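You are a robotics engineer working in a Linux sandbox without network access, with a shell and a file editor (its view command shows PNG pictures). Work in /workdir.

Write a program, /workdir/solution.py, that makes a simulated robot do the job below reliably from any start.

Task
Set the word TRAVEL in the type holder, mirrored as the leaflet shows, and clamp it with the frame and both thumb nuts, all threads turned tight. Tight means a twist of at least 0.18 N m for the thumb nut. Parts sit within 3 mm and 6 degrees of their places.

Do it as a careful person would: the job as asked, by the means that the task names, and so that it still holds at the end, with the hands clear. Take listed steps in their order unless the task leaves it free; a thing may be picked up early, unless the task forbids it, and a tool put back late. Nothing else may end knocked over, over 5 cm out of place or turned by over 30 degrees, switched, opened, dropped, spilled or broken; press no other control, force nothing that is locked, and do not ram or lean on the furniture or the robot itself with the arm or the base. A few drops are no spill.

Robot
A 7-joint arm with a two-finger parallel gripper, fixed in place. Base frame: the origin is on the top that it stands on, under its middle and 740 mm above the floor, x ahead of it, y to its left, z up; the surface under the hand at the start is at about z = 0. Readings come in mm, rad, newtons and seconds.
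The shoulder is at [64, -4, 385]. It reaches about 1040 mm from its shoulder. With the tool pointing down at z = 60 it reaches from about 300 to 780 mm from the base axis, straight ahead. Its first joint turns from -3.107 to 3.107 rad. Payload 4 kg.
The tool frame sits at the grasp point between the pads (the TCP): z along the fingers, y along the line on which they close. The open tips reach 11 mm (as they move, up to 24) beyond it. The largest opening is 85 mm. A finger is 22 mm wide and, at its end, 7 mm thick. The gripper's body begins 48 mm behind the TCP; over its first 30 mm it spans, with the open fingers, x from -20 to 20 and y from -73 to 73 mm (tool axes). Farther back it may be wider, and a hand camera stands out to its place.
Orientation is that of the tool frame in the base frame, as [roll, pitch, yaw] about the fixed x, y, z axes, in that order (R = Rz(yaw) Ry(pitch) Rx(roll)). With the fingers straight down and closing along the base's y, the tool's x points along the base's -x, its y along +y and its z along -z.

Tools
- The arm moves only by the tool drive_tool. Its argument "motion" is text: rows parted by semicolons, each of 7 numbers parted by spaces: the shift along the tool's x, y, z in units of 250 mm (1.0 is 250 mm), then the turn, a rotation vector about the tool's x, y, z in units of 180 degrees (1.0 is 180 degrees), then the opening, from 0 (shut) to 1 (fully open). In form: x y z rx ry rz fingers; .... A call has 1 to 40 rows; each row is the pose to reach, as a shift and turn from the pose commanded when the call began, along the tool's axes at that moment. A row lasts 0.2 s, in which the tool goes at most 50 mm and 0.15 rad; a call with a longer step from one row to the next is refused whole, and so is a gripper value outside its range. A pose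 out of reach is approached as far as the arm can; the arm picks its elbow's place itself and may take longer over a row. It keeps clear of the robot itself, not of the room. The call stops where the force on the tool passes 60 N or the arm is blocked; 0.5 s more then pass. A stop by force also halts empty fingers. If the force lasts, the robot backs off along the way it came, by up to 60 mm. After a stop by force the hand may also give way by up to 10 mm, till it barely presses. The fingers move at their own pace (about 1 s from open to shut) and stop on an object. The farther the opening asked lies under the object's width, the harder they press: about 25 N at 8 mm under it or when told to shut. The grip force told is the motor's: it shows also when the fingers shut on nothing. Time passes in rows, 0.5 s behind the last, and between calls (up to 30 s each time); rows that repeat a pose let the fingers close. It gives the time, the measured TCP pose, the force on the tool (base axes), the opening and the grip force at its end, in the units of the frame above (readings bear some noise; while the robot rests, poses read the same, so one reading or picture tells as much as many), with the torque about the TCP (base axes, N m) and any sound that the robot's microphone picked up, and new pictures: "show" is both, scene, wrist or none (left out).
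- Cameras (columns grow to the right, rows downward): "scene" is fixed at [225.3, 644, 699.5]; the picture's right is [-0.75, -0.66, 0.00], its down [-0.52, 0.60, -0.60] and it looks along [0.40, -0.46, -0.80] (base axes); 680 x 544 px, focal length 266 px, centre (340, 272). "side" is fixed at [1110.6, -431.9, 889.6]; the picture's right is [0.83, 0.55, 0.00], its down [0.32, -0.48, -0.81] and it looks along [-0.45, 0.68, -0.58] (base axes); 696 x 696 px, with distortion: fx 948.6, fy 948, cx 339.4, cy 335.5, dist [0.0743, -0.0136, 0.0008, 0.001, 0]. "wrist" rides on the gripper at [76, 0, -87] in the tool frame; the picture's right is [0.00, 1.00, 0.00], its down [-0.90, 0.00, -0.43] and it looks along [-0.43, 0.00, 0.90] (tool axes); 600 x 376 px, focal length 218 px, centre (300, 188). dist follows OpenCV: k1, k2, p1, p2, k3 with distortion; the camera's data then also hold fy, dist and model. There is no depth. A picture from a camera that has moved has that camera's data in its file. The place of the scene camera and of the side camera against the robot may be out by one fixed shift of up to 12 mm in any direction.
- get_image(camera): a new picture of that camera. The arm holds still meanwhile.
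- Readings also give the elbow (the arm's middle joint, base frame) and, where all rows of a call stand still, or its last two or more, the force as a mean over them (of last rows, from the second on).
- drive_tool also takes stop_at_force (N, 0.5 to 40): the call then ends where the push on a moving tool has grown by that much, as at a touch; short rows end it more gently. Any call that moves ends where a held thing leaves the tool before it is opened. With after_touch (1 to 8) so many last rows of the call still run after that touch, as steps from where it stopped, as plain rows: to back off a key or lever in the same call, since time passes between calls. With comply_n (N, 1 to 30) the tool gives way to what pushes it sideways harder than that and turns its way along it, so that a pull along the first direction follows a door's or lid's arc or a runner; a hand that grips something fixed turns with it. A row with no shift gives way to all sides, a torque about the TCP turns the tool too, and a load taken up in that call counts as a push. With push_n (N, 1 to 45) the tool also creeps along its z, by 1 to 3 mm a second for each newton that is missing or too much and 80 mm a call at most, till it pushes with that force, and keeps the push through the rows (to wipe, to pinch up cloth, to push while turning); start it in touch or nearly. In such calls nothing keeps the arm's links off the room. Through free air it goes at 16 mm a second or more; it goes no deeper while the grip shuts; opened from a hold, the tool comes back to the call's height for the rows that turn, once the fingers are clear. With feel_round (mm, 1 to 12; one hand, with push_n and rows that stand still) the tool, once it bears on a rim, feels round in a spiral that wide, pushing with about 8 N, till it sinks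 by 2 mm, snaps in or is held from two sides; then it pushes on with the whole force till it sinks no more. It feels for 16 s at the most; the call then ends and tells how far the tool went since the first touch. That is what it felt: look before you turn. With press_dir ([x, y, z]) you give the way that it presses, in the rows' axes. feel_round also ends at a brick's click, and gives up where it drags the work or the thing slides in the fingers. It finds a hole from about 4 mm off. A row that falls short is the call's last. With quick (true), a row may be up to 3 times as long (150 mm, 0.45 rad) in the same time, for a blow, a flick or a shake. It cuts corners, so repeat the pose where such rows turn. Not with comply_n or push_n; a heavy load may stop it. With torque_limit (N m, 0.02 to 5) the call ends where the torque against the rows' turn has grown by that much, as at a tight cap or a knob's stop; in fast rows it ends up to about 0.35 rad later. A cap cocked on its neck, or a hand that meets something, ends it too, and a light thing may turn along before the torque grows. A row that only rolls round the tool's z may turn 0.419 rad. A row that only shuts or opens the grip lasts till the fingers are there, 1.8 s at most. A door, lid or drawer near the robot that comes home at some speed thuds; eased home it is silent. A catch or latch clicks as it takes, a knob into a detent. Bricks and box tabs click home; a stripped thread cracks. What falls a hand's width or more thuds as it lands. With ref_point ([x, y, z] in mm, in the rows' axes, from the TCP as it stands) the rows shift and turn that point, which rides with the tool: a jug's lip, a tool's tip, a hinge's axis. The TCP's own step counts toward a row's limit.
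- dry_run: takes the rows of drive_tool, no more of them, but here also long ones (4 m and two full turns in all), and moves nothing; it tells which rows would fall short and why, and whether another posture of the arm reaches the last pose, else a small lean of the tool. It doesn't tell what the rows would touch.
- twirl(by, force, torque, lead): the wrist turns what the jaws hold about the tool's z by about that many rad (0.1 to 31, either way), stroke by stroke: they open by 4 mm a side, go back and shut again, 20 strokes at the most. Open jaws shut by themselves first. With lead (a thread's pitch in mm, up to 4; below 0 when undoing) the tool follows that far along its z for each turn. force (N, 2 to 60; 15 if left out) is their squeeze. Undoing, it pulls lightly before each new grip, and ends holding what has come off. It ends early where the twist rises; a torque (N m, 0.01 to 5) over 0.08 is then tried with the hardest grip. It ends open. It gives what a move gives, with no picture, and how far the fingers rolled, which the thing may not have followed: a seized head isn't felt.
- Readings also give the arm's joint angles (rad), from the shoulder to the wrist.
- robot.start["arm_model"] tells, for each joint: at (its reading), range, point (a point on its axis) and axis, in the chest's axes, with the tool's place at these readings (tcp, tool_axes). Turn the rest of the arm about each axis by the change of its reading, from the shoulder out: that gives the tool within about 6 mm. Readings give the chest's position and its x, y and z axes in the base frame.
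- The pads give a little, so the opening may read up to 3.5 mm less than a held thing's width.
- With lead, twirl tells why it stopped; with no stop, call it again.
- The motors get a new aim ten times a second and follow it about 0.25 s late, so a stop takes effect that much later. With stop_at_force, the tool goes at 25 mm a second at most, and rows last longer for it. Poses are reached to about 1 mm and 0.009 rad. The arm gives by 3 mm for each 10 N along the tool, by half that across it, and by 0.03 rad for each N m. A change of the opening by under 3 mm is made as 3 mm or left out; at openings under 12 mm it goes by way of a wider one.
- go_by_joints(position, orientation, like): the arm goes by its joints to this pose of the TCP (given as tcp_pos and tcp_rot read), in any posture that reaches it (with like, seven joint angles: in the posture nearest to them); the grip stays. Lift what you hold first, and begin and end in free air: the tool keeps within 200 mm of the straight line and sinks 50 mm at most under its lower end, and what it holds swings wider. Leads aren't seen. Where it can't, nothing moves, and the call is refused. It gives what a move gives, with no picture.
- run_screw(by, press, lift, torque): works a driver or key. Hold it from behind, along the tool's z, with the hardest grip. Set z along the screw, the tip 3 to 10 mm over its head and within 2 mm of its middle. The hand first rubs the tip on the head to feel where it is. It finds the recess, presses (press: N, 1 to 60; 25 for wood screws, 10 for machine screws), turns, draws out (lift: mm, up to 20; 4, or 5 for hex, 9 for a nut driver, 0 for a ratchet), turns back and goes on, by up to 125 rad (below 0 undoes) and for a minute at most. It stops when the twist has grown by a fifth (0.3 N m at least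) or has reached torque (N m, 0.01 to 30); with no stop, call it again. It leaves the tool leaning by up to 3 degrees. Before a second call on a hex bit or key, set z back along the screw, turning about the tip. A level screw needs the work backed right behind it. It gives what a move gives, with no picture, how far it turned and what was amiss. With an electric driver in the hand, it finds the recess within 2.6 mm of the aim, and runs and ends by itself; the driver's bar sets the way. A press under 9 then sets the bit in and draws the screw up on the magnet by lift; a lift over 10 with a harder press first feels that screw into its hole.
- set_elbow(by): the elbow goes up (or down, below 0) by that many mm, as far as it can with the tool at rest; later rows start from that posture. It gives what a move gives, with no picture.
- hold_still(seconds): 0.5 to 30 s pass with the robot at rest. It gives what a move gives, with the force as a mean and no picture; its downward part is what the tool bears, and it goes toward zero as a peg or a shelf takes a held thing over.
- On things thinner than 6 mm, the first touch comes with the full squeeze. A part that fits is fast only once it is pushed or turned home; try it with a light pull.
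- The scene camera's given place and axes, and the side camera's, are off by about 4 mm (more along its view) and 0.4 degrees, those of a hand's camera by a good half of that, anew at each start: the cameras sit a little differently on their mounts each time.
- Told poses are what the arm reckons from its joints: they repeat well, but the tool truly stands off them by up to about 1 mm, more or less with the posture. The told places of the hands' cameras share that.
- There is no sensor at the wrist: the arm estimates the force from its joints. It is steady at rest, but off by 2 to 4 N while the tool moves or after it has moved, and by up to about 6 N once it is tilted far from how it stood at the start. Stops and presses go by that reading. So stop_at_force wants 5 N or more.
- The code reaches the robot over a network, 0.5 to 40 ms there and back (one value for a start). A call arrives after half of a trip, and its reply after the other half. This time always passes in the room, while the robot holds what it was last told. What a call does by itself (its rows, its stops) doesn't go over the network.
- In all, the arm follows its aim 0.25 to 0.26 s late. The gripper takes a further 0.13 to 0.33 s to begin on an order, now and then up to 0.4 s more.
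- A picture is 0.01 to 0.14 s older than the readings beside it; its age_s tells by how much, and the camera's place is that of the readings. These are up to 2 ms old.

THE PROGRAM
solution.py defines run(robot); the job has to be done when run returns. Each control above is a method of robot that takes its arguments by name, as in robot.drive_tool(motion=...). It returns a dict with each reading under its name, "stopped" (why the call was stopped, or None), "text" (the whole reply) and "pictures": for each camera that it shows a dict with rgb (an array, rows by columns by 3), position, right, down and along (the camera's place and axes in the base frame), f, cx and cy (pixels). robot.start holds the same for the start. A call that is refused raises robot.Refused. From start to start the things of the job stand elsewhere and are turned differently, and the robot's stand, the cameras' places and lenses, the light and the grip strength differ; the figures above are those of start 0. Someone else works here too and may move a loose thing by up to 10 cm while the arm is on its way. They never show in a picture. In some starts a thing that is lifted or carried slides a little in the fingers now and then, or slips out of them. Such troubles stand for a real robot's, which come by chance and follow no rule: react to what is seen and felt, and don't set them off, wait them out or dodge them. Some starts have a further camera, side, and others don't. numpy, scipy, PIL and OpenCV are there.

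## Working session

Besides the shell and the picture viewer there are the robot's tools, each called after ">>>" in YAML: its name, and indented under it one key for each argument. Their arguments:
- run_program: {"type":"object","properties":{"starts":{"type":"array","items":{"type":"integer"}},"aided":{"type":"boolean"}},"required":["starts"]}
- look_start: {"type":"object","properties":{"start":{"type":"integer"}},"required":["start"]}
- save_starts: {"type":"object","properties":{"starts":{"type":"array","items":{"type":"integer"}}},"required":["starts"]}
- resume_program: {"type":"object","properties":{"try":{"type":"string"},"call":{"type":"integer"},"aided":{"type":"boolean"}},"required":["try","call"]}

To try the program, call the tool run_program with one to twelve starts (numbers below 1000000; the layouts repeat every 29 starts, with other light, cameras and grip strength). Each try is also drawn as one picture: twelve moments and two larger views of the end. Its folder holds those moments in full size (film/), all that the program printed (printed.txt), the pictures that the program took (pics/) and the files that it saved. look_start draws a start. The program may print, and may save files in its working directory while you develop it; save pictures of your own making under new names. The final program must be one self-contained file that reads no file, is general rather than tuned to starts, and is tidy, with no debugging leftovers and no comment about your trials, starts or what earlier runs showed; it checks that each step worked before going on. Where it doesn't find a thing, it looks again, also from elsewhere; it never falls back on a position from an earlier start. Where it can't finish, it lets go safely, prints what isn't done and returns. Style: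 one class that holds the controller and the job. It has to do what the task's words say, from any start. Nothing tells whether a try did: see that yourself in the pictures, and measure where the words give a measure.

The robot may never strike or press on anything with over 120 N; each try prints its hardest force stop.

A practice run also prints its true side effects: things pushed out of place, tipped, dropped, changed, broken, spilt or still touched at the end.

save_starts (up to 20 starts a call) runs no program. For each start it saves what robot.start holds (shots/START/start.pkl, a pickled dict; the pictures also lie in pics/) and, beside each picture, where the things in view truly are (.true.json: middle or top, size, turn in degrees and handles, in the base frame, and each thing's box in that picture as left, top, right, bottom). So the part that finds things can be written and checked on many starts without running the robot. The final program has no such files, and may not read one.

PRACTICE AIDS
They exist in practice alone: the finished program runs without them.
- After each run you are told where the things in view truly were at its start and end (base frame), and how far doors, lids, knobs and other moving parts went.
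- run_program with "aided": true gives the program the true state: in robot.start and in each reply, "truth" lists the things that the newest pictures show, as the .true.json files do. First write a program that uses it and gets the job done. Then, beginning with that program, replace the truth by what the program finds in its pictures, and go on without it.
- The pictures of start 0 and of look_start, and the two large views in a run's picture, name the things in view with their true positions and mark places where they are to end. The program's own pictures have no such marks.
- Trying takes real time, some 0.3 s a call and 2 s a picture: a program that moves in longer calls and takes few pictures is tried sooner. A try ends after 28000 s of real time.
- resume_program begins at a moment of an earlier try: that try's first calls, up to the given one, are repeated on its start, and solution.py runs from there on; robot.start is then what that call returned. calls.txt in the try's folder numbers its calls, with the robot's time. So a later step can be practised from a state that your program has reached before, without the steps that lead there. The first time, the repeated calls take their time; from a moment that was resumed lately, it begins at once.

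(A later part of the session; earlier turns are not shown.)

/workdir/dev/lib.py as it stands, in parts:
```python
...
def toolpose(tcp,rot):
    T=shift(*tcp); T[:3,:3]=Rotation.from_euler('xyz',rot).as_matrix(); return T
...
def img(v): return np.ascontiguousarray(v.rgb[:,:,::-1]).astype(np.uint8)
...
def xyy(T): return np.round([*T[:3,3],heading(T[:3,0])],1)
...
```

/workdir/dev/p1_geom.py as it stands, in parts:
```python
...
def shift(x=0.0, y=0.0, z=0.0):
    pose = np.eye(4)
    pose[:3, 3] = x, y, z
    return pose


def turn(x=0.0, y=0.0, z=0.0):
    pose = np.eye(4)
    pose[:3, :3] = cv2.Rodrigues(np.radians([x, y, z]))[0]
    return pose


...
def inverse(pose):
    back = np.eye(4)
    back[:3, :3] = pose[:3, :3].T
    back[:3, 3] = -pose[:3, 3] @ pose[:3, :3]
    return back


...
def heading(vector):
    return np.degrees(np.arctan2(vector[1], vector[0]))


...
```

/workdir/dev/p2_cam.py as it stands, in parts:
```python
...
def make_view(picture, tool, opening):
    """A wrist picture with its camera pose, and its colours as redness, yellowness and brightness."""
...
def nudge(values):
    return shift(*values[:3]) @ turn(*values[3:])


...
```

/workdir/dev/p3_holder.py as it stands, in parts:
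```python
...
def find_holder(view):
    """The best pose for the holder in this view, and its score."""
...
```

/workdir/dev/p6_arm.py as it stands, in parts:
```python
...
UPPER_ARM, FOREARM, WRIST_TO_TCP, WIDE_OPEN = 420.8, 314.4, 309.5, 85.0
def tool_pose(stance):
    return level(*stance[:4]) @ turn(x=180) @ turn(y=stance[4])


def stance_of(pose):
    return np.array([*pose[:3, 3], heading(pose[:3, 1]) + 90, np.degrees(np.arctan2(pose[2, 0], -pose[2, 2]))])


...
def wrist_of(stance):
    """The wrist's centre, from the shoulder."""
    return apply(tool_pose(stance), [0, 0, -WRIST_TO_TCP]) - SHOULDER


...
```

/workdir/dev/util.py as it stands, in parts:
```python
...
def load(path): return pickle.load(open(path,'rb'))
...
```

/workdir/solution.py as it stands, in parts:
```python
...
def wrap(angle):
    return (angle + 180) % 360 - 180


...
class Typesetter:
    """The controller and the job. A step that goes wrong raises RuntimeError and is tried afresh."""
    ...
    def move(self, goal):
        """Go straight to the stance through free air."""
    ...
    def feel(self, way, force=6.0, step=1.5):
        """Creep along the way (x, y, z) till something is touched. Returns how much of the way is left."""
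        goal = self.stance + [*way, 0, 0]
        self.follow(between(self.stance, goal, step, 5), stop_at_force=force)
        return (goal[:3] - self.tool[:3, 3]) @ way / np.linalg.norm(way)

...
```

>>> run_program:
  starts: [1,5,17]
  aided: true

```text
start 1: the program ran to its end; ended at 83 s after 67 calls; force stops 0; side effects: none; picture: runs/017_start1/film.png
truly, at the start (base frame, mm): letter t sort middle [382.0, -415.0, 12.0], turned -76.0 degrees; letter r sort middle [445.0, -47.0, 12.0], turned 71.0 degrees; letter a sort middle [291.0, -244.0, 12.0], turned 40.0 degrees; letter v sort middle [586.0, -205.0, 12.0], turned -123.0 degrees; letter e sort middle [466.0, -397.0, 8.0], turned 76.0 degrees; letter l sort middle [638.0, -247.0, 12.0], turned -114.0 degrees; clamp frame middle [702.0, -104.0, 13.0], turned 46.0 degrees; thumb nut middle [560.0, -246.0, 7.0], turned 75.0 degrees; thumb nut middle [525.0, 9.0, 7.0], turned 114.0 degrees; letter f sort middle [432.0, -207.0, 18.0], turned 45.0 degrees; letter k sort middle [511.0, -286.0, 18.0], turned 45.0 degrees; type board middle [435.0, -244.0, 5.0], turned 45.0 degrees; leaflet middle [354.0, 53.0, 133.0], turned 47.0 degrees; knobbed cover middle [191.0, -283.0, 9.0], turned -135.0 degrees
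truly, at the end (base frame, mm): letter t sort middle [382.0, -415.0, 12.0], turned -76.0 degrees; letter r sort middle [445.0, -47.0, 12.0], turned 71.0 degrees; letter a sort middle [291.0, -244.0, 12.0], turned 40.0 degrees; letter v sort middle [586.0, -205.0, 12.0], turned -123.0 degrees; letter e sort middle [466.0, -397.0, 8.0], turned 76.0 degrees; letter l sort middle [638.0, -247.0, 12.0], turned -114.0 degrees; clamp frame middle [702.0, -104.0, 13.0], turned 46.0 degrees; thumb nut middle [560.0, -246.0, 7.0], turned 75.0 degrees; thumb nut middle [525.0, 9.0, 7.0], turned 114.0 degrees; leaflet middle [354.0, 53.0, 133.0], turned 47.0 degrees; letter f sort middle [432.0, -207.0, 18.0], turned 45.0 degrees; knobbed cover middle [191.0, -283.0, 9.0], turned -135.0 degrees; stud box middle [134.0, -226.0, 10.0], turned -135.0 degrees; type board middle [435.0, -244.0, 5.0], turned 45.0 degrees; cufflink pad middle [78.0, -170.0, 13.0], turned -135.0 degrees; long divider middle [85.0, -304.0, 19.0], turned -45.0 degrees
Trouble with the step 'find the holder': the holder's edges don't fit.
Trouble with the step 'find the holder': the holder's edges don't fit.
Trouble with the step 'find the holder': the holder's edges don't fit.
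Trouble with the step 'find the holder': the holder's edges don't fit.
Trouble with the step 'find the holder': the holder's edges don't fit.
Trouble with the step 'find the holder': the holder's edges don't fit.
Trouble with the step 'find the holder': the holder's edges don't fit.
Trouble with the step 'find the holder': the holder's edges don't fit.
Not done: find the holder, set the T, set the R, set the A, set the V, set the E, set the L, lay the frame on, start the first nut, tighten the first nut, start the second nut, tighten the second nut.
cpu 10 t 83 calls 67 pics 32 arm 172

start 5: the program ran to its end; ended at 674 s after 479 calls; force stops 0; side effects: none; picture: runs/017_start5/film.png
truly, at the start (base frame, mm): letter t sort middle [215.0, 450.0, 18.0], turned -30.0 degrees; letter r sort middle [203.0, 239.0, 12.0], turned -109.0 degrees; letter a sort middle [395.0, 431.0, 12.0], turned -161.0 degrees; letter v sort middle [275.0, 566.0, 12.0], turned 113.0 degrees; letter e sort middle [65.0, 480.0, 12.0], turned 104.0 degrees; letter l sort middle [444.0, 380.0, 12.0], turned -53.0 degrees; clamp frame middle [542.0, 519.0, 13.0], turned 14.0 degrees; thumb nut middle [664.0, 617.0, 7.0], turned -36.0 degrees; thumb nut middle [372.0, 603.0, 7.0], turned 166.0 degrees; letter f sort middle [255.0, 394.0, 18.0], turned 45.0 degrees; letter k sort middle [334.0, 315.0, 18.0], turned 45.0 degrees; type board middle [258.0, 357.0, 5.0], turned 45.0 degrees; leaflet middle [200.0, 703.0, 133.0], turned 39.0 degrees; knobbed cover middle [14.0, 318.0, 9.0], turned -135.0 degrees
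truly, at the end (base frame, mm): letter t sort middle [421.0, 556.0, 42.0], turned 45.0 degrees; letter r sort middle [410.0, 544.0, 42.0], turned 45.0 degrees; letter a sort middle [399.0, 533.0, 42.0], turned 45.0 degrees; letter v sort middle [387.0, 522.0, 42.0], turned 45.0 degrees; letter e sort middle [376.0, 510.0, 42.0], turned 45.0 degrees; letter l sort middle [444.0, 380.0, 12.0], turned -53.0 degrees; clamp frame middle [542.0, 519.0, 13.0], turned 14.0 degrees; thumb nut middle [664.0, 617.0, 7.0], turned -36.0 degrees; thumb nut middle [372.0, 603.0, 7.0], turned 166.0 degrees; type board middle [258.0, 357.0, 5.0], turned 45.0 degrees; letter k sort middle [334.0, 315.0, 18.0], turned 45.0 degrees; letter f sort middle [255.0, 394.0, 18.0], turned 45.0 degrees; knobbed cover middle [14.0, 318.0, 9.0], turned -135.0 degrees; stud box middle [-42.0, 375.0, 10.0], turned -135.0 degrees; long divider middle [-92.0, 297.0, 19.0], turned -45.0 degrees; cross divider middle [-120.0, 269.0, 19.0], turned -45.0 degrees
Passing a thing over: the arm fell short of its aim.
Passing a thing over: the arm fell short of its aim.
Passing a thing over: the arm fell short of its aim.
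Passing a thing over: the arm fell short of its aim.
Passing a thing over: the arm fell short of its aim.
Passing a thing over: the arm fell short of its aim.
Passing a thing over: the arm fell short of its aim.
Trouble with the step 'set the R': the arm was stopped in row 5: the arm was blocked (forearm on the robot's body); the commanded pose is now the measured one.
Trouble with the step 'set the R': the arm fell short of its aim.
Trouble with the step 'set the L': row 1 steps farther than a row can; nothing moved.
Trouble with the step 'check the holder': the arm fell short of its aim.
Trouble with the step 'set the L': the arm fell short of its aim.
Trouble with the step 'check the holder': the arm fell short of its aim.
Passing a thing over: the arm fell short of its aim.
Passing a thing over: the arm fell short of its aim.
Passing a thing over: the arm fell short of its aim.
Trouble with the step 'set the L': the arm fell short of its aim.
Trouble with the step 'check the holder': the arm fell short of its aim.
Passing a thing over: the arm fell short of its aim.
Passing a thing over: the arm fell short of its aim.
Passing a thing over: the arm fell short of its aim.
Trouble with the step 'set the L': row 1 steps farther than a row can; nothing moved.
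Trouble with the step 'check the holder': the arm fell short of its aim.
Trouble with the step 'set the L': row 1 steps farther than a row can; nothing moved.
Trouble with the step 'check the holder': the arm fell short of its aim.
Trouble with the step 'set the L': the arm fell short of its aim.
Trouble with the step 'set the L': the arm fell short of its aim.
Trouble with the step 'set the L': the arm fell short of its aim.
Trouble with the step 'check the holder': the arm fell short of its aim.
Not done: set the L, lay the frame on, start the first nut, tighten the first nut, start the second nut, tighten the second nut.
cpu 36 t 674 calls 479 pics 140 arm 167

start 17: the program ran to its end; ended at 286 s after 224 calls; force stops 0; side effects: none; picture: runs/017_start17/film.png
truly, at the start (base frame, mm): letter t sort middle [664.0, -237.0, 12.0], turned 7.0 degrees; letter r sort middle [368.0, -177.0, 8.0], turned -163.0 degrees; letter a sort middle [503.0, 39.0, 12.0], turned -19.0 degrees; letter v sort middle [592.0, -162.0, 12.0], turned -129.0 degrees; letter e sort middle [501.0, -52.0, 12.0], turned -112.0 degrees; letter l sort middle [543.0, -337.0, 8.0], turned 125.0 degrees; clamp frame middle [751.0, -78.0, 13.0], turned 44.0 degrees; thumb nut middle [854.0, 169.0, 7.0], turned -25.0 degrees; thumb nut middle [850.0, 67.0, 7.0], turned 159.0 degrees; letter k sort middle [554.0, -237.0, 18.0], turned 40.0 degrees; type board middle [482.0, -187.0, 5.0], turned 40.0 degrees; letter f sort middle [482.0, -151.0, 18.0], turned 40.0 degrees; knobbed cover middle [262.0, -212.0, 9.0], turned -135.0 degrees
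truly, at the end (base frame, mm): letter t sort middle [668.0, 25.0, 42.0], turned 45.0 degrees; letter r sort middle [398.0, -254.0, 12.0], turned -160.0 degrees; letter a sort middle [503.0, 39.0, 12.0], turned -19.0 degrees; letter v sort middle [592.0, -162.0, 12.0], turned -129.0 degrees; letter e sort middle [501.0, -52.0, 12.0], turned -112.0 degrees; letter l sort middle [543.0, -337.0, 8.0], turned 125.0 degrees; clamp frame middle [751.0, -78.0, 13.0], turned 44.0 degrees; thumb nut middle [854.0, 169.0, 7.0], turned -25.0 degrees; thumb nut middle [850.0, 67.0, 7.0], turned 159.0 degrees; letter f sort middle [482.0, -151.0, 18.0], turned 40.0 degrees; leaflet middle [394.0, 128.0, 133.0], turned 49.0 degrees; type board middle [482.0, -187.0, 5.0], turned 40.0 degrees; letter k sort middle [554.0, -237.0, 18.0], turned 40.0 degrees; knobbed cover middle [262.0, -212.0, 9.0], turned -135.0 degrees; stud box middle [205.0, -156.0, 10.0], turned -135.0 degrees; cufflink pad middle [148.0, -99.0, 13.0], turned -135.0 degrees
Trouble with the step 'set the R': the arm fell short of its aim.
Trouble with the step 'check the holder': the arm fell short of its aim.
Trouble with the step 'set the R': the arm fell short of its aim.
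Trouble with the step 'check the holder': the arm fell short of its aim.
Passing a thing over: the arm fell short of its aim.
Passing a thing over: the arm fell short of its aim.
Trouble with the step 'set the R': the arm fell short of its aim.
Trouble with the step 'check the holder': the arm fell short of its aim.
Trouble with the step 'set the R': the arm fell short of its aim.
Trouble with the step 'check the holder': the arm fell short of its aim.
Trouble with the step 'set the R': the arm fell short of its aim.
Trouble with the step 'check the holder': the arm fell short of its aim.
Trouble with the step 'set the R': the arm fell short of its aim.
Trouble with the step 'check the holder': the arm fell short of its aim.
Trouble with the step 'set the R': the arm fell short of its aim.
Trouble with the step 'check the holder': the arm fell short of its aim.
Trouble with the step 'set the R': the arm fell short of its aim.
Trouble with the step 'check the holder': the arm fell short of its aim.
Not done: set the R, set the A, set the V, set the E, set the L, lay the frame on, start the first nut, tighten the first nut, start the second nut, tighten the second nut.
cpu 34 t 286 calls 224 pics 64 arm 81
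```

```bash
cd /workdir && head -12 runs/017_start1/log.txt | cut -c1-200; echo; grep -n -m3 -B12 -A3 '!!' runs/017_start17/log.txt | cut -c1-200 | head -50; echo; grep -n -m1 -B6 -A30 '!!' runs/017_start5/log.txt | cut -c1-170
```

```text
locate_holder [] t=0 call=0 pic=0
locate_leaflet [] t=9 call=5 pic=2
-> [<view>, <view>] 
calibrate [[<view>, <view>]] t=13 call=9 pic=4
!! calibrate: the holder's edges don't fit
recover [] t=13 call=9 pic=4
locate_holder [] t=13 call=9 pic=4
locate_leaflet [] t=19 call=13 pic=6
-> [<view>, <view>] 
calibrate [[<view>, <view>]] t=23 call=17 pic=8
!! calibrate: the holder's edges don't fit
recover [] t=23 call=17 pic=8

66-        feel [[0, 0, -31.97]] t=195 call=141 pic=60
67-        -> 0.12 tcp(H) [-329.6, 72.0, 27.5] F(H) [-2.0, 0.7, -2.0] w 31.9 
68-      set_down [[378.9, -259.8, 25.7, 19.7, 50.0]] t=200 call=143 pic=60
69-        feel [[0, 0, -37.89]] t=212 call=147 pic=60
70-        -> 4.13 tcp(H) [-366.1, 3.0, 25.8] F(H) [-2.0, 1.3, -1.8] w 19.9 stopped in row 3: the force on the tool 
71-        release [] t=218 call=149 pic=60
72-        -> <sort [-348.3, -5.3, 0.3] -25.2> tcp(H) [-365.4, 2.9, 56.4] F(H) [-1.8, 0.8, -2.4] w 28.1 
73-    find [R] t=221 call=151 pic=60
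74-      examine [[397.2, -253.8, 14.5]] t=221 call=151 pic=60
75-      -> [<R [-348.3, -5.4, 0.0] 154.8>] 
76-    -> <R [-348.3, -5.4, 0.0] 154.8> 
77-    pick [<R [-348.3, -5.4, 0.0] 154.8>, [402.6, -251.9, 33.8, 199.8, 0.0], 20, 32] t=227 call=157 pic=62
78:    !! pick: the arm fell short of its aim
79:  !! fetch: the arm fell short of its aim
80:!! set_sort: the arm fell short of its aim
81-recover [] t=236 call=162 pic=62
82-check_holder [] t=237 call=163 pic=62
83-!! check_holder: the arm fell short of its aim

42-      examine [[71.4, 483.7, 14.5]] t=107 call=80 pic=33
43-      -> [<E [-264.6, 199.0, 0.0] 59.2>] 
44-      examine [[11.5, 316.0, 14.5]] t=113 call=85 pic=35
45-        recognise_fallen [[<view>, <view>], [14.5, 319.0, 14.5]] t=117 call=89 pic=37
46-      -> [<other [-414.3, 120.2, 0.0] -45.0>] 
47-      examine [[203.2, 241.1, 14.5]] t=117 call=89 pic=37
48:      !! examine: the arm fell short of its aim
49-      examine [[664.4, 615.4, 14.5]] t=122 call=92 pic=37
50-      -> [<nut [255.7, -128.6, 0.0] -45.0>] 
51-      survey [] t=128 call=96 pic=39
52-      -> None <spot [-437.6, 219.7, 0.0] -45.0>0.09 <spot [-384.7, 192.2, 0.0] -45.0>0.18 <spot [-416.4, 122.3, 0.0] -45.0>0.28 <E [-264.6, 199.0, 0.0] 59.2> <spot [-3
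53-      examine [[206.2, 238.1, 14.5]] t=147 call=112 pic=46
54-      !! examine: the arm fell short of its aim
55-      examine [[11.5, 319.0, 14.5]] t=155 call=115 pic=46
56-      !! examine: the arm fell short of its aim
57-      examine [[-15.4, 390.8, 14.5]] t=157 call=118 pic=46
58-      !! examine: the arm fell short of its aim
59-      examine [[-72.3, 372.9, 14.5]] t=159 call=121 pic=46
60-      !! examine: the arm fell short of its aim
61-      survey [] t=161 call=124 pic=46
62-      -> None <spot [-414.3, 120.2, 0.0] -45.0>0.28 <E [-264.6, 199.0, 0.0] 59.2> <spot [-333.7, -70.3, 0.0] -45.0>0.50 <F [-190.8, 3.0, 6.0] -0.3> <V [-55.5, 110.9, 0
63-      examine [[206.2, 241.1, 14.5]] t=180 call=139 pic=53
64-      !! examine: the arm fell short of its aim
65-      examine [[14.5, 319.0, 14.5]] t=187 call=142 pic=53
66-      !! examine: the arm fell short of its aim
67-      examine [[589.5, 777.1, 14.5]] t=189 call=145 pic=53
68-      -> [] 
69-      examine [[412.8, 543.6, 56.5]] t=199 call=151 pic=55
70-      -> [] 
71-      examine [[673.4, 867.0, 14.5]] t=203 call=155 pic=57
72-      -> [] 
73-      survey [] t=209 call=159 pic=59
74-      STOP stopped in row 5: the arm was blocked (forearm on the robot's body); the commanded pose is now the measured one 85.1
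75-      !! survey: the arm was stopped in row 5: the arm was blocked (forearm on the robot's body); the commanded pose is now the measured one
76-    !! find: the arm was stopped in row 5: the arm was blocked (forearm on the robot's body); the commanded pose is now the measured one
77-  !! fetch: the arm was stopped in row 5: the arm was blocked (forearm on the robot's body); the commanded pose is now the measured one
78-!! set_sort: the arm was stopped in row 5: the arm was blocked (forearm on the robot's body); the commanded pose is now the measured one
```

View /workdir/runs/017_start17/film.png

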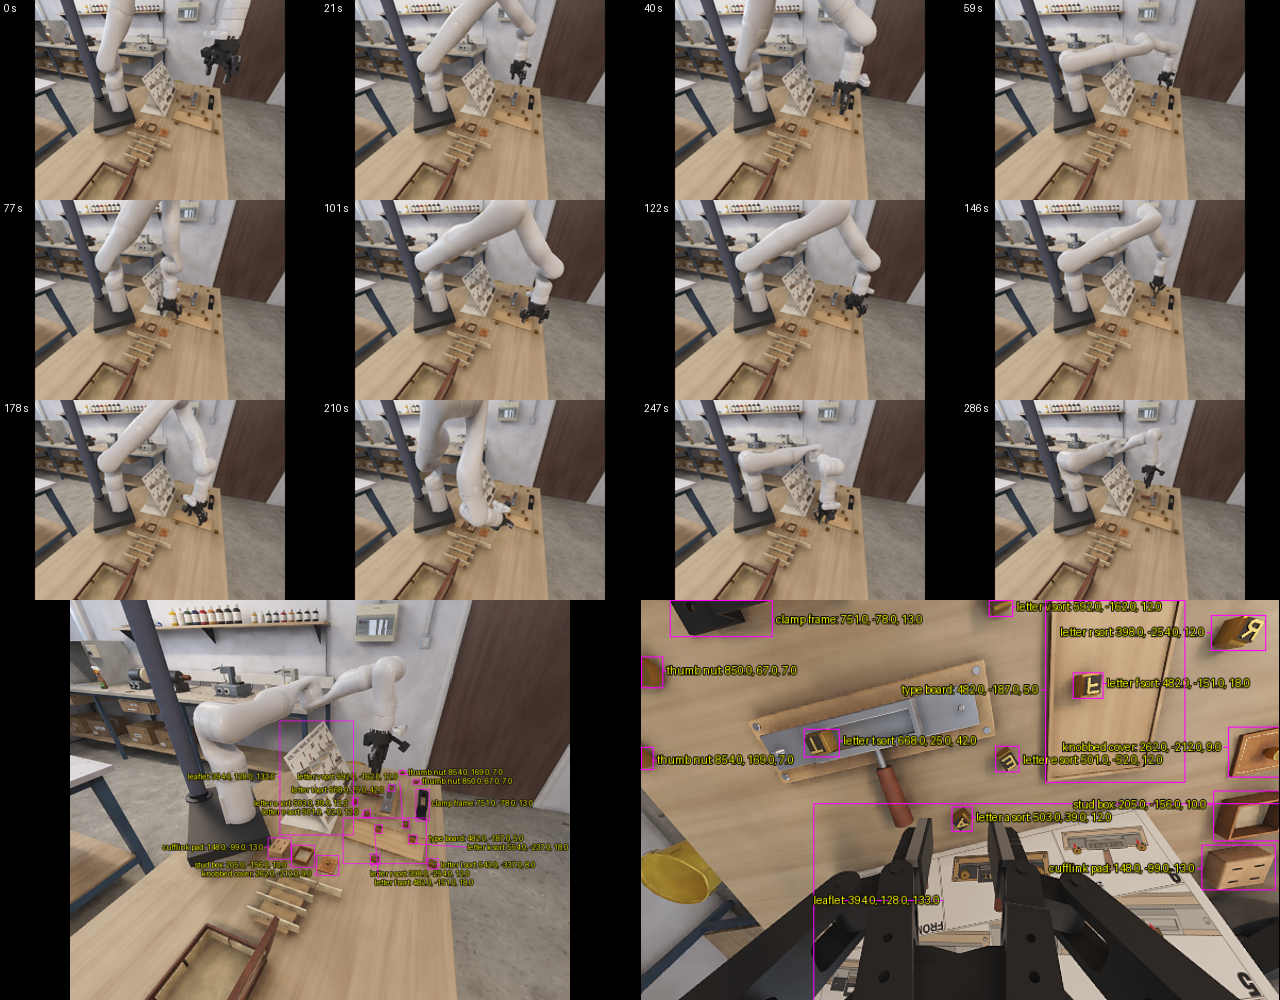

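```bash
cd /workdir
cat >> dev/lib.py <<'E'
_AM=pickle.load(open('/workdir/shots/0/start.pkl','rb'))
def fk(q,start=_AM):
    m=start['arm_model']; m=m if 'joints' in m else list(m.values())[0]
    T=np.eye(4)
    for j,a in zip(m['joints'],q):
        p=np.array(j['point'],float); T=T@shift(*p)@turn(*(np.array(j['axis'])*np.degrees(a-j['at'])))@shift(*-p)
    E=shift(*m['tcp']); E[:3,:3]=np.array(m['tool_axes']).T
    return shift(*start['chest position'])@T@E
E
python - <<'E'
exec(open('/workdir/dev/lib.py').read())
print(str(_AM['arm_model'])[:1500])
for q in ([0,.6,0,1.5,0,1.04,0],[0,.6,0,1.5,.3,1.04,0],[0,.6,0,1.5,0,1.04,.3],[.3,.6,0,1.5,0,1.04,0]):
    T=fk(q); print(q,stance_of(T),T[:3,2])
E
```

```text
{'at': [0.73129, 0.8505, 1.46241, 1.51687, -0.84596, 1.52472, -2.41327], 'range': [[-3.05433, 3.05433], [-2.19911, 2.19911], [-3.05433, 3.05433], [0.03491, 2.53073], [-3.05433, 3.05433], [-2.04204, 2.04204], [-3.05433, 3.05433]], 'point': [[60.0, 0.0, -128.3], [63.6, -4.0, 0.0], [185.5, 96.9, 138.8], [305.9, 205.8, 272.8], [464.1, 70.6, 258.5], [543.2, 0.4, 253.7], [543.5, 0.6, 86.2]], 'axis': [[0.0, 0.0, 1.0], [-0.6678, 0.7443, 0.0], [-0.5594, -0.502, -0.6596], [0.4158, 0.5184, -0.7472], [-0.7462, 0.6642, 0.0456], [0.6649, 0.7469, 0.0009], [-0.0009, -0.0004, 1.0]], 'slides': [False, False, False, False, False, False, False], 'tcp': [543.6, 0.7, -55.8], 'tool_axes': [[-1.0, -0.0009, -0.0009], [-0.0009, 1.0, 0.0004], [0.0009, 0.0004, -1.0]]}Traceback (most recent call last):
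  File "<stdin>", line 4, in <module>
  File "<string>", line 35, in fk
TypeError: list indices must be integers or slices, not str
```

```bash
cd /workdir && python - <<'E'
s=open('dev/lib.py').read()
a=s.index("def fk(q")
s=s[:a]+'''def fk(q,start=_AM):
    m=start['arm_model']; T=np.eye(4)
    for p,ax,at,a in zip(m['point'],m['axis'],m['at'],q):
        p=np.array(p,float); T=T@shift(*p)@turn(*(np.array(ax)*np.degrees(a-at)))@shift(*-p)
    E=shift(*m['tcp']); E[:3,:3]=np.array(m['tool_axes']).T
    return shift(*start['chest position'])@T@E
'''
open('dev/lib.py','w').write(s)
E
python - <<'E'
exec(open('/workdir/dev/lib.py').read())
def posture(stance):
    wrist, tool = wrist_of(stance), tool_pose(stance)[:3, :3]
    span, out = np.linalg.norm(wrist), np.linalg.norm(wrist[:2])
    q2 = 90 - heading([out, wrist[2]]) - np.degrees(np.arccos((UPPER_ARM ** 2 + span ** 2 - FOREARM ** 2) / (2 * UPPER_ARM * span)))
    q4 = np.degrees(np.arccos((span ** 2 - UPPER_ARM ** 2 - FOREARM ** 2) / (2 * UPPER_ARM * FOREARM)))
    rest = (turn(z=heading(wrist)) @ turn(y=q2 + q4))[:3, :3].T @ tool
    return heading(wrist),q2,q4,Rotation.from_matrix(rest).as_euler("ZYZ", degrees=True)
for q in ([0,.6,0,1.5,0,1.04,0],[0,.6,0,1.5,.3,1.04,0],[0,.6,0,1.5,0,1.04,.3],[.3,.6,0,1.5,0,1.04,0],[.3,.6,0,1.5,0,.5,0]):
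    T=fk(q); print(np.degrees(q).round(1),stance_of(T),T[:3,2], posture(stance_of(T)))
E
```

```text
[ 0.  34.4  0.  85.9  0.  59.6  0. ] [569.51   1.28 263.86   0.     0.09] [ 0. -0. -1.] (np.float64(0.14413518103929435), np.float64(34.39765818820969), np.float64(85.95177300091807), array([  -0.  ,   59.56, -179.86]))
[ 0.  34.4  0.  85.9 17.2 59.6  0. ] [575.49 -77.6  274.08   8.88  -1.07] [ 0.02 -0.25 -0.97] (np.float64(-8.373133295172128), np.float64(35.864851281132104), np.float64(81.08553665995684), array([ -0.35,  64.07, 162.91]))
[ 0.  34.4  0.  85.9  0.  59.6 17.2] [569.52   1.29 263.86  17.19   0.08] [ 0. -0. -1.] (np.float64(0.1305926607495556), np.float64(34.40485673861232), np.float64(85.93825386676558), array([  0.03,  59.58, 162.93]))
[17.2 34.4  0.  85.9  0.  59.6  0. ] [546.34 151.79 263.86  17.19   0.09] [ 0.  0. -1.] (np.float64(17.33338014919278), np.float64(34.39417854821325), np.float64(85.95830138890285), array([  -0.  ,   59.56, -179.86]))
[17.2 34.4  0.  85.9  0.  28.6  0. ] [698.28 198.8  308.17  17.19  31.03] [ 0.49  0.15 -0.86] (np.float64(17.33451521593628), np.float64(34.39154633703587), np.float64(85.95773001581124), array([  -0.15,   28.62, -179.74]))
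```

```bash
cd /workdir && cat > dev/exp_arm.txt <<'E'

def posture(stance):
    wrist, tool = wrist_of(stance), tool_pose(stance)[:3, :3]
    span, out = np.linalg.norm(wrist), np.linalg.norm(wrist[:2])
    q2 = 90 - heading([out, wrist[2]]) - np.degrees(np.arccos((UPPER_ARM ** 2 + span ** 2 - FOREARM ** 2) / (2 * UPPER_ARM * span)))
    q4 = np.degrees(np.arccos((span ** 2 - UPPER_ARM ** 2 - FOREARM ** 2) / (2 * UPPER_ARM * FOREARM)))
    rest = (turn(z=heading(wrist)) @ turn(y=q2 + q4))[:3, :3].T @ tool
    a,b,c = Rotation.from_matrix(rest).as_euler("ZYZ", degrees=True)
    if abs(a)>90: a,b,c=a+180,-b,c+180
    return wrap(np.array([heading(wrist),q2,0,q4,-a,b,180-c]))
import time
def run(robot):
    J=Typesetter(robot); out=open('log.txt','w'); T=[time.time(),0]
    def show(n):
        r=J.reply; extra=[l[:110] for l in r['text'].split('\n') if not l.startswith(('t:', 'tcp', 'wrist_f', 'moment', 'gripper', 'joint', 'elbow:', 'chest', 'truth'))]
        s=stance_of(J.tool)
        print(n.ljust(7),f"dt {r['t']-T[1]:.1f} real {time.time()-T[0]:.1f}",s.round().astype(int).tolist(),'q',np.degrees(r['joint angles']).round().astype(int).tolist(),'c',posture(s).round().astype(int).tolist(),*extra,file=out,flush=True); T[:]=time.time(),r['t']
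    def go(*s):
        try: J.move(s)
        except Exception as e: print('ERR',e,file=out)
        show('move')
    def elbow():
        J.reply=robot.set_elbow(by=300); J.aim=J.tool; show('elbow')
    def joints(s=None):
        s=J.stance if s is None else np.array(s,float); P=tool_pose(s)
        try: J.reply=robot.go_by_joints(position=P[:3,3].tolist(),orientation=Rotation.from_matrix(P[:3,:3]).as_euler('xyz').tolist(),like=np.radians(posture(s)).tolist()); J.aim=P
        except robot.Refused as e: print('REF',e,file=out)
        show('joints')
    go(540,0,360,0,0); elbow(); go(500,0,150,0,0); go(500,0,150,150,0); elbow(); joints(); go(500,0,150,-150,0); go(500,0,150,0,0); joints()
    go(340,0,150,0,0); go(340,0,150,120,0); elbow(); joints(); go(340,0,150,120,15); elbow(); go(340,0,150,0,0); go(500,0,150,0,0); elbow(); joints()
    go(460,0,150,56,50); go(460,0,150,56,0); go(460,0,150,-124,0); elbow(); joints()
    joints([560,100,150,-60,0]); joints([562,100,150,-60,0]); joints([340,0,150,120,0]); joints([560,0,150,165,0]); J.feel([0,0,-30]); show('feel'); joints([600,50,150,-160,0]); J.feel([0,0,-30]); show('feel')
E
cat dev/p[0-9]*.py dev/exp_arm.txt > solution.py
```

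```text
(no output)
```

>>> run_program:
  starts: [0]
  aided: true

```text
start 0: the program ran to its end; ended at 113 s after 34 calls; force stops 0; side effects: none; picture: runs/018_start0/film.png
truly, at the start (base frame, mm): letter t sort middle [399.0, 274.0, 18.0], turned 42.0 degrees; letter r sort middle [326.0, 181.0, 12.0], turned -38.0 degrees; letter a sort middle [417.0, 318.0, 18.0], turned 148.0 degrees; letter v sort middle [620.0, 317.0, 12.0], turned 46.0 degrees; letter e sort middle [494.0, 155.0, 12.0], turned -124.0 degrees; letter l sort middle [609.0, 396.0, 12.0], turned -117.0 degrees; clamp frame middle [570.0, 569.0, 13.0], turned -89.0 degrees; thumb nut middle [581.0, 745.0, 7.0], turned 125.0 degrees; thumb nut middle [537.0, 384.0, 7.0], turned -149.0 degrees; knobbed cover middle [335.0, 85.0, 9.0], turned -90.0 degrees; long divider middle [275.0, -5.0, 19.0], turned 0.0 degrees; cross divider middle [275.0, -45.0, 19.0], turned 0.0 degrees; cross divider middle [275.0, -85.0, 19.0], turned 0.0 degrees; divider rest middle [275.0, -65.0, 7.0], turned -90.0 degrees; cross divider middle [275.0, -125.0, 19.0], turned 0.0 degrees; type board middle [480.0, 285.0, 5.0], turned 90.0 degrees
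truly, at the end (base frame, mm): letter t sort middle [399.0, 274.0, 18.0], turned 42.0 degrees; letter r sort middle [326.0, 181.0, 12.0], turned -38.0 degrees; letter a sort middle [417.0, 318.0, 18.0], turned 148.0 degrees; letter v sort middle [620.0, 317.0, 12.0], turned 46.0 degrees; letter e sort middle [494.0, 155.0, 12.0], turned -124.0 degrees; letter l sort middle [609.0, 396.0, 12.0], turned -117.0 degrees; clamp frame middle [570.0, 569.0, 13.0], turned -89.0 degrees; thumb nut middle [581.0, 745.0, 7.0], turned 125.0 degrees; thumb nut middle [537.0, 384.0, 7.0], turned -149.0 degrees; letter k sort middle [564.0, 309.0, 18.0], turned 90.0 degrees; type board middle [480.0, 285.0, 5.0], turned 90.0 degrees; knobbed cover middle [335.0, 85.0, 9.0], turned -90.0 degrees; letter f sort middle [452.0, 309.0, 18.0], turned 90.0 degrees; long divider middle [275.0, -5.0, 19.0], turned 0.0 degrees; cross divider middle [275.0, -45.0, 19.0], turned 0.0 degrees; divider rest middle [275.0, -65.0, 7.0], turned -90.0 degrees
```

```bash
cd /workdir && sed 's/, /,/g' runs/018_start0/log.txt
```

```text
move    dt 6.7 real 3.4 [540,0,360,0,0] q [25,28,40,83,-18,75,17] c [0,25,0,82,0,72,0]
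elbow   dt 1.0 real 0.5 [540,0,360,0,0] q [21,27,34,83,-16,74,14] c [0,25,0,82,0,72,0] out of reach,approached as far as the arm can: row 1
move    dt 2.1 real 1.1 [499,0,150,0,0] q [17,40,25,108,-26,39,24] c [0,38,0,107,0,35,0]
move    dt 5.1 real 2.6 [500,0,150,150,0] q [-11,39,-16,106,17,36,134] c [0,38,0,107,0,35,150]
elbow   dt 1.5 real 0.8 [500,1,150,150,0] q [0,38,1,107,-1,35,151] c [0,38,0,107,0,35,150] out of reach,approached as far as the arm can: row 1
joints  dt 0.8 real 0.4 [500,1,150,150,0] q [-1,38,-1,107,1,35,149] c [0,38,0,107,0,35,150]
move    dt 10.0 real 4.9 [500,0,150,210,0] q [41,59,71,108,-63,65,-94] c [0,38,0,107,0,35,-150]
move    dt 5.2 real 2.4 [500,0,150,0,0] q [25,43,39,108,-39,43,36] c [0,38,0,107,0,35,0]
joints  dt 2.6 real 1.4 [500,0,150,0,0] q [0,38,0,107,0,35,0] c [0,38,0,107,0,35,0]
move    dt 1.7 real 0.8 [340,0,150,0,0] q [0,27,0,136,1,17,-1] c [0,27,0,136,0,17,0]
move    dt 4.4 real 2.0 [340,0,150,120,0] q [-24,31,-31,136,43,23,76] c [0,27,0,136,0,17,120]
elbow   dt 1.1 real 0.8 [340,0,150,120,0] q [-18,29,-24,136,34,20,85] c [0,27,0,136,0,17,120] out of reach,approached as far as the arm can: row 1
joints  dt 2.5 real 1.1 [340,1,150,120,0] q [-1,27,-1,136,1,17,119] c [0,27,0,137,0,17,120]
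move    dt 1.3 real 0.7 [340,0,150,120,15] q [-25,33,-16,128,-6,30,136] c [-12,31,0,128,-21,32,152]
elbow   dt 0.8 real 0.4 [340,0,150,120,15] q [-25,33,-16,128,-6,30,136] c [-12,31,0,128,-21,32,151] out of reach,approached as far as the arm can: row 1
move    dt 4.3 real 2.8 [340,0,150,0,0] q [24,29,32,138,-42,22,44] c [0,27,0,137,0,16,0]
move    dt 1.7 real 0.8 [500,-1,150,0,0] q [24,42,37,108,-36,42,33] c [0,38,0,107,0,35,0]
elbow   dt 1.3 real 1.0 [500,0,150,0,0] q [16,39,23,107,-23,38,21] c [0,38,0,107,0,35,0] out of reach,approached as far as the arm can: row 1
joints  dt 1.9 real 0.9 [501,-1,150,0,0] q [0,38,0,107,0,35,1] c [0,38,0,107,0,35,0]
move    dt 2.9 real 1.5 [460,0,150,56,50] q [-77,73,-61,127,48,10,50] c [-36,49,0,129,-85,50,176]
move    dt 2.3 real 1.2 [461,0,150,56,0] q [-25,41,-37,114,39,38,19] c [0,35,0,115,0,31,56]
move    dt 6.6 real 3.1 [460,0,150,236,0] q [8,35,12,115,-13,32,-111] c [0,35,0,115,0,31,-124]
elbow   dt 0.8 real 0.4 [460,0,150,236,0] q [8,35,12,115,-13,32,-111] c [0,35,0,115,0,31,-124] out of reach,approached as far as the arm can: row 1
joints  dt 1.3 real 0.6 [460,0,150,236,0] q [1,35,2,115,-2,31,-121] c [0,35,0,115,0,31,-124]
joints  dt 3.3 real 1.6 [560,100,150,-60,0] q [12,44,1,92,-2,43,-70] c [11,44,0,92,0,44,-71]
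joints  dt 0.7 real 0.5 [562,100,150,-60,0] q [12,44,1,92,-2,44,-70] c [11,44,0,92,0,44,-71]
joints  dt 10.2 real 4.9 [340,0,149,120,0] q [-1,27,-1,137,2,16,118] c [0,27,0,137,1,16,119]
joints  dt 2.9 real 1.6 [560,1,150,165,0] q [-2,43,-3,94,3,43,162] c [0,43,0,94,0,43,165]
feel    dt 4.7 real 2.2 [560,0,120,165,0] q [-5,47,-8,95,10,39,157] c [0,46,0,95,0,39,165]
joints  dt 16.7 real 7.7 [600,50,150,200,0] q [7,47,3,85,-3,48,-162] c [5,47,0,85,0,48,-165]
feel    dt 4.8 real 2.2 [600,50,119,200,0] q [8,50,6,86,-6,45,-160] c [5,50,0,85,0,44,-165]
```

```bash
cd /workdir
cat >> dev/lib.py <<'E'
def run_views(run,mount=None):
    """views of a run's wrist pictures (index = pic counter; 0 = start)"""
    V=[]; seat=None
    for f in sorted(glob.glob(run+'/pics/*wrist.png')):
        j=json.load(open(f[:-3]+'json')); j['rgb']=cv2.imread(f)[:,:,::-1]
        told=shift(*j['position']); told[:3,:3]=np.stack([j[n] for n in ('right','down','along')],1)
        if seat is None:
            s=pickle.load(open('/workdir/shots/0/start.pkl','rb')); p=s['pictures']['wrist']
            t0=shift(*p['position']); t0[:3,:3]=np.stack([p[n] for n in ('right','down','along')],1)
            seat=inverse(toolpose(s['tcp_pos'],s['tcp_rot']))@t0
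        v=make_view(j,told@inverse(seat),85); v.file=f
        if mount is not None: v.camera=v.told@nudge(mount)
        V.append(v)
    return V
E
python - <<'E'
exec(open('/workdir/dev/lib.py').read())
V=run_views('runs/017_start1')[:5]
for v in V[1:]:
    p,s=find_holder(v); print(stance_of(v.tool),xyy(p),round(s,2))
cv2.imwrite('/tmp/o.png',np.vstack([np.hstack([img(v) for v in V[1:3]]),np.hstack([img(v) for v in V[3:5]])]))
E
```

```text
[ 442.58 -320.88  359.88  -39.97   12.07] [629.2 -42.    0.  141.7] 0.11
[559.36   0.53 359.23   0.19  12.01] [571.6 -74.5   0.   44.4] 0.87
[434.92 -12.68 362.58   0.26  -0.18] [356.1 128.6   0.   55. ] 0.21
[ 277.62 -166.31  362.96    0.22   -0.16] [363.1  11.    0.    7.9] 0.22
```

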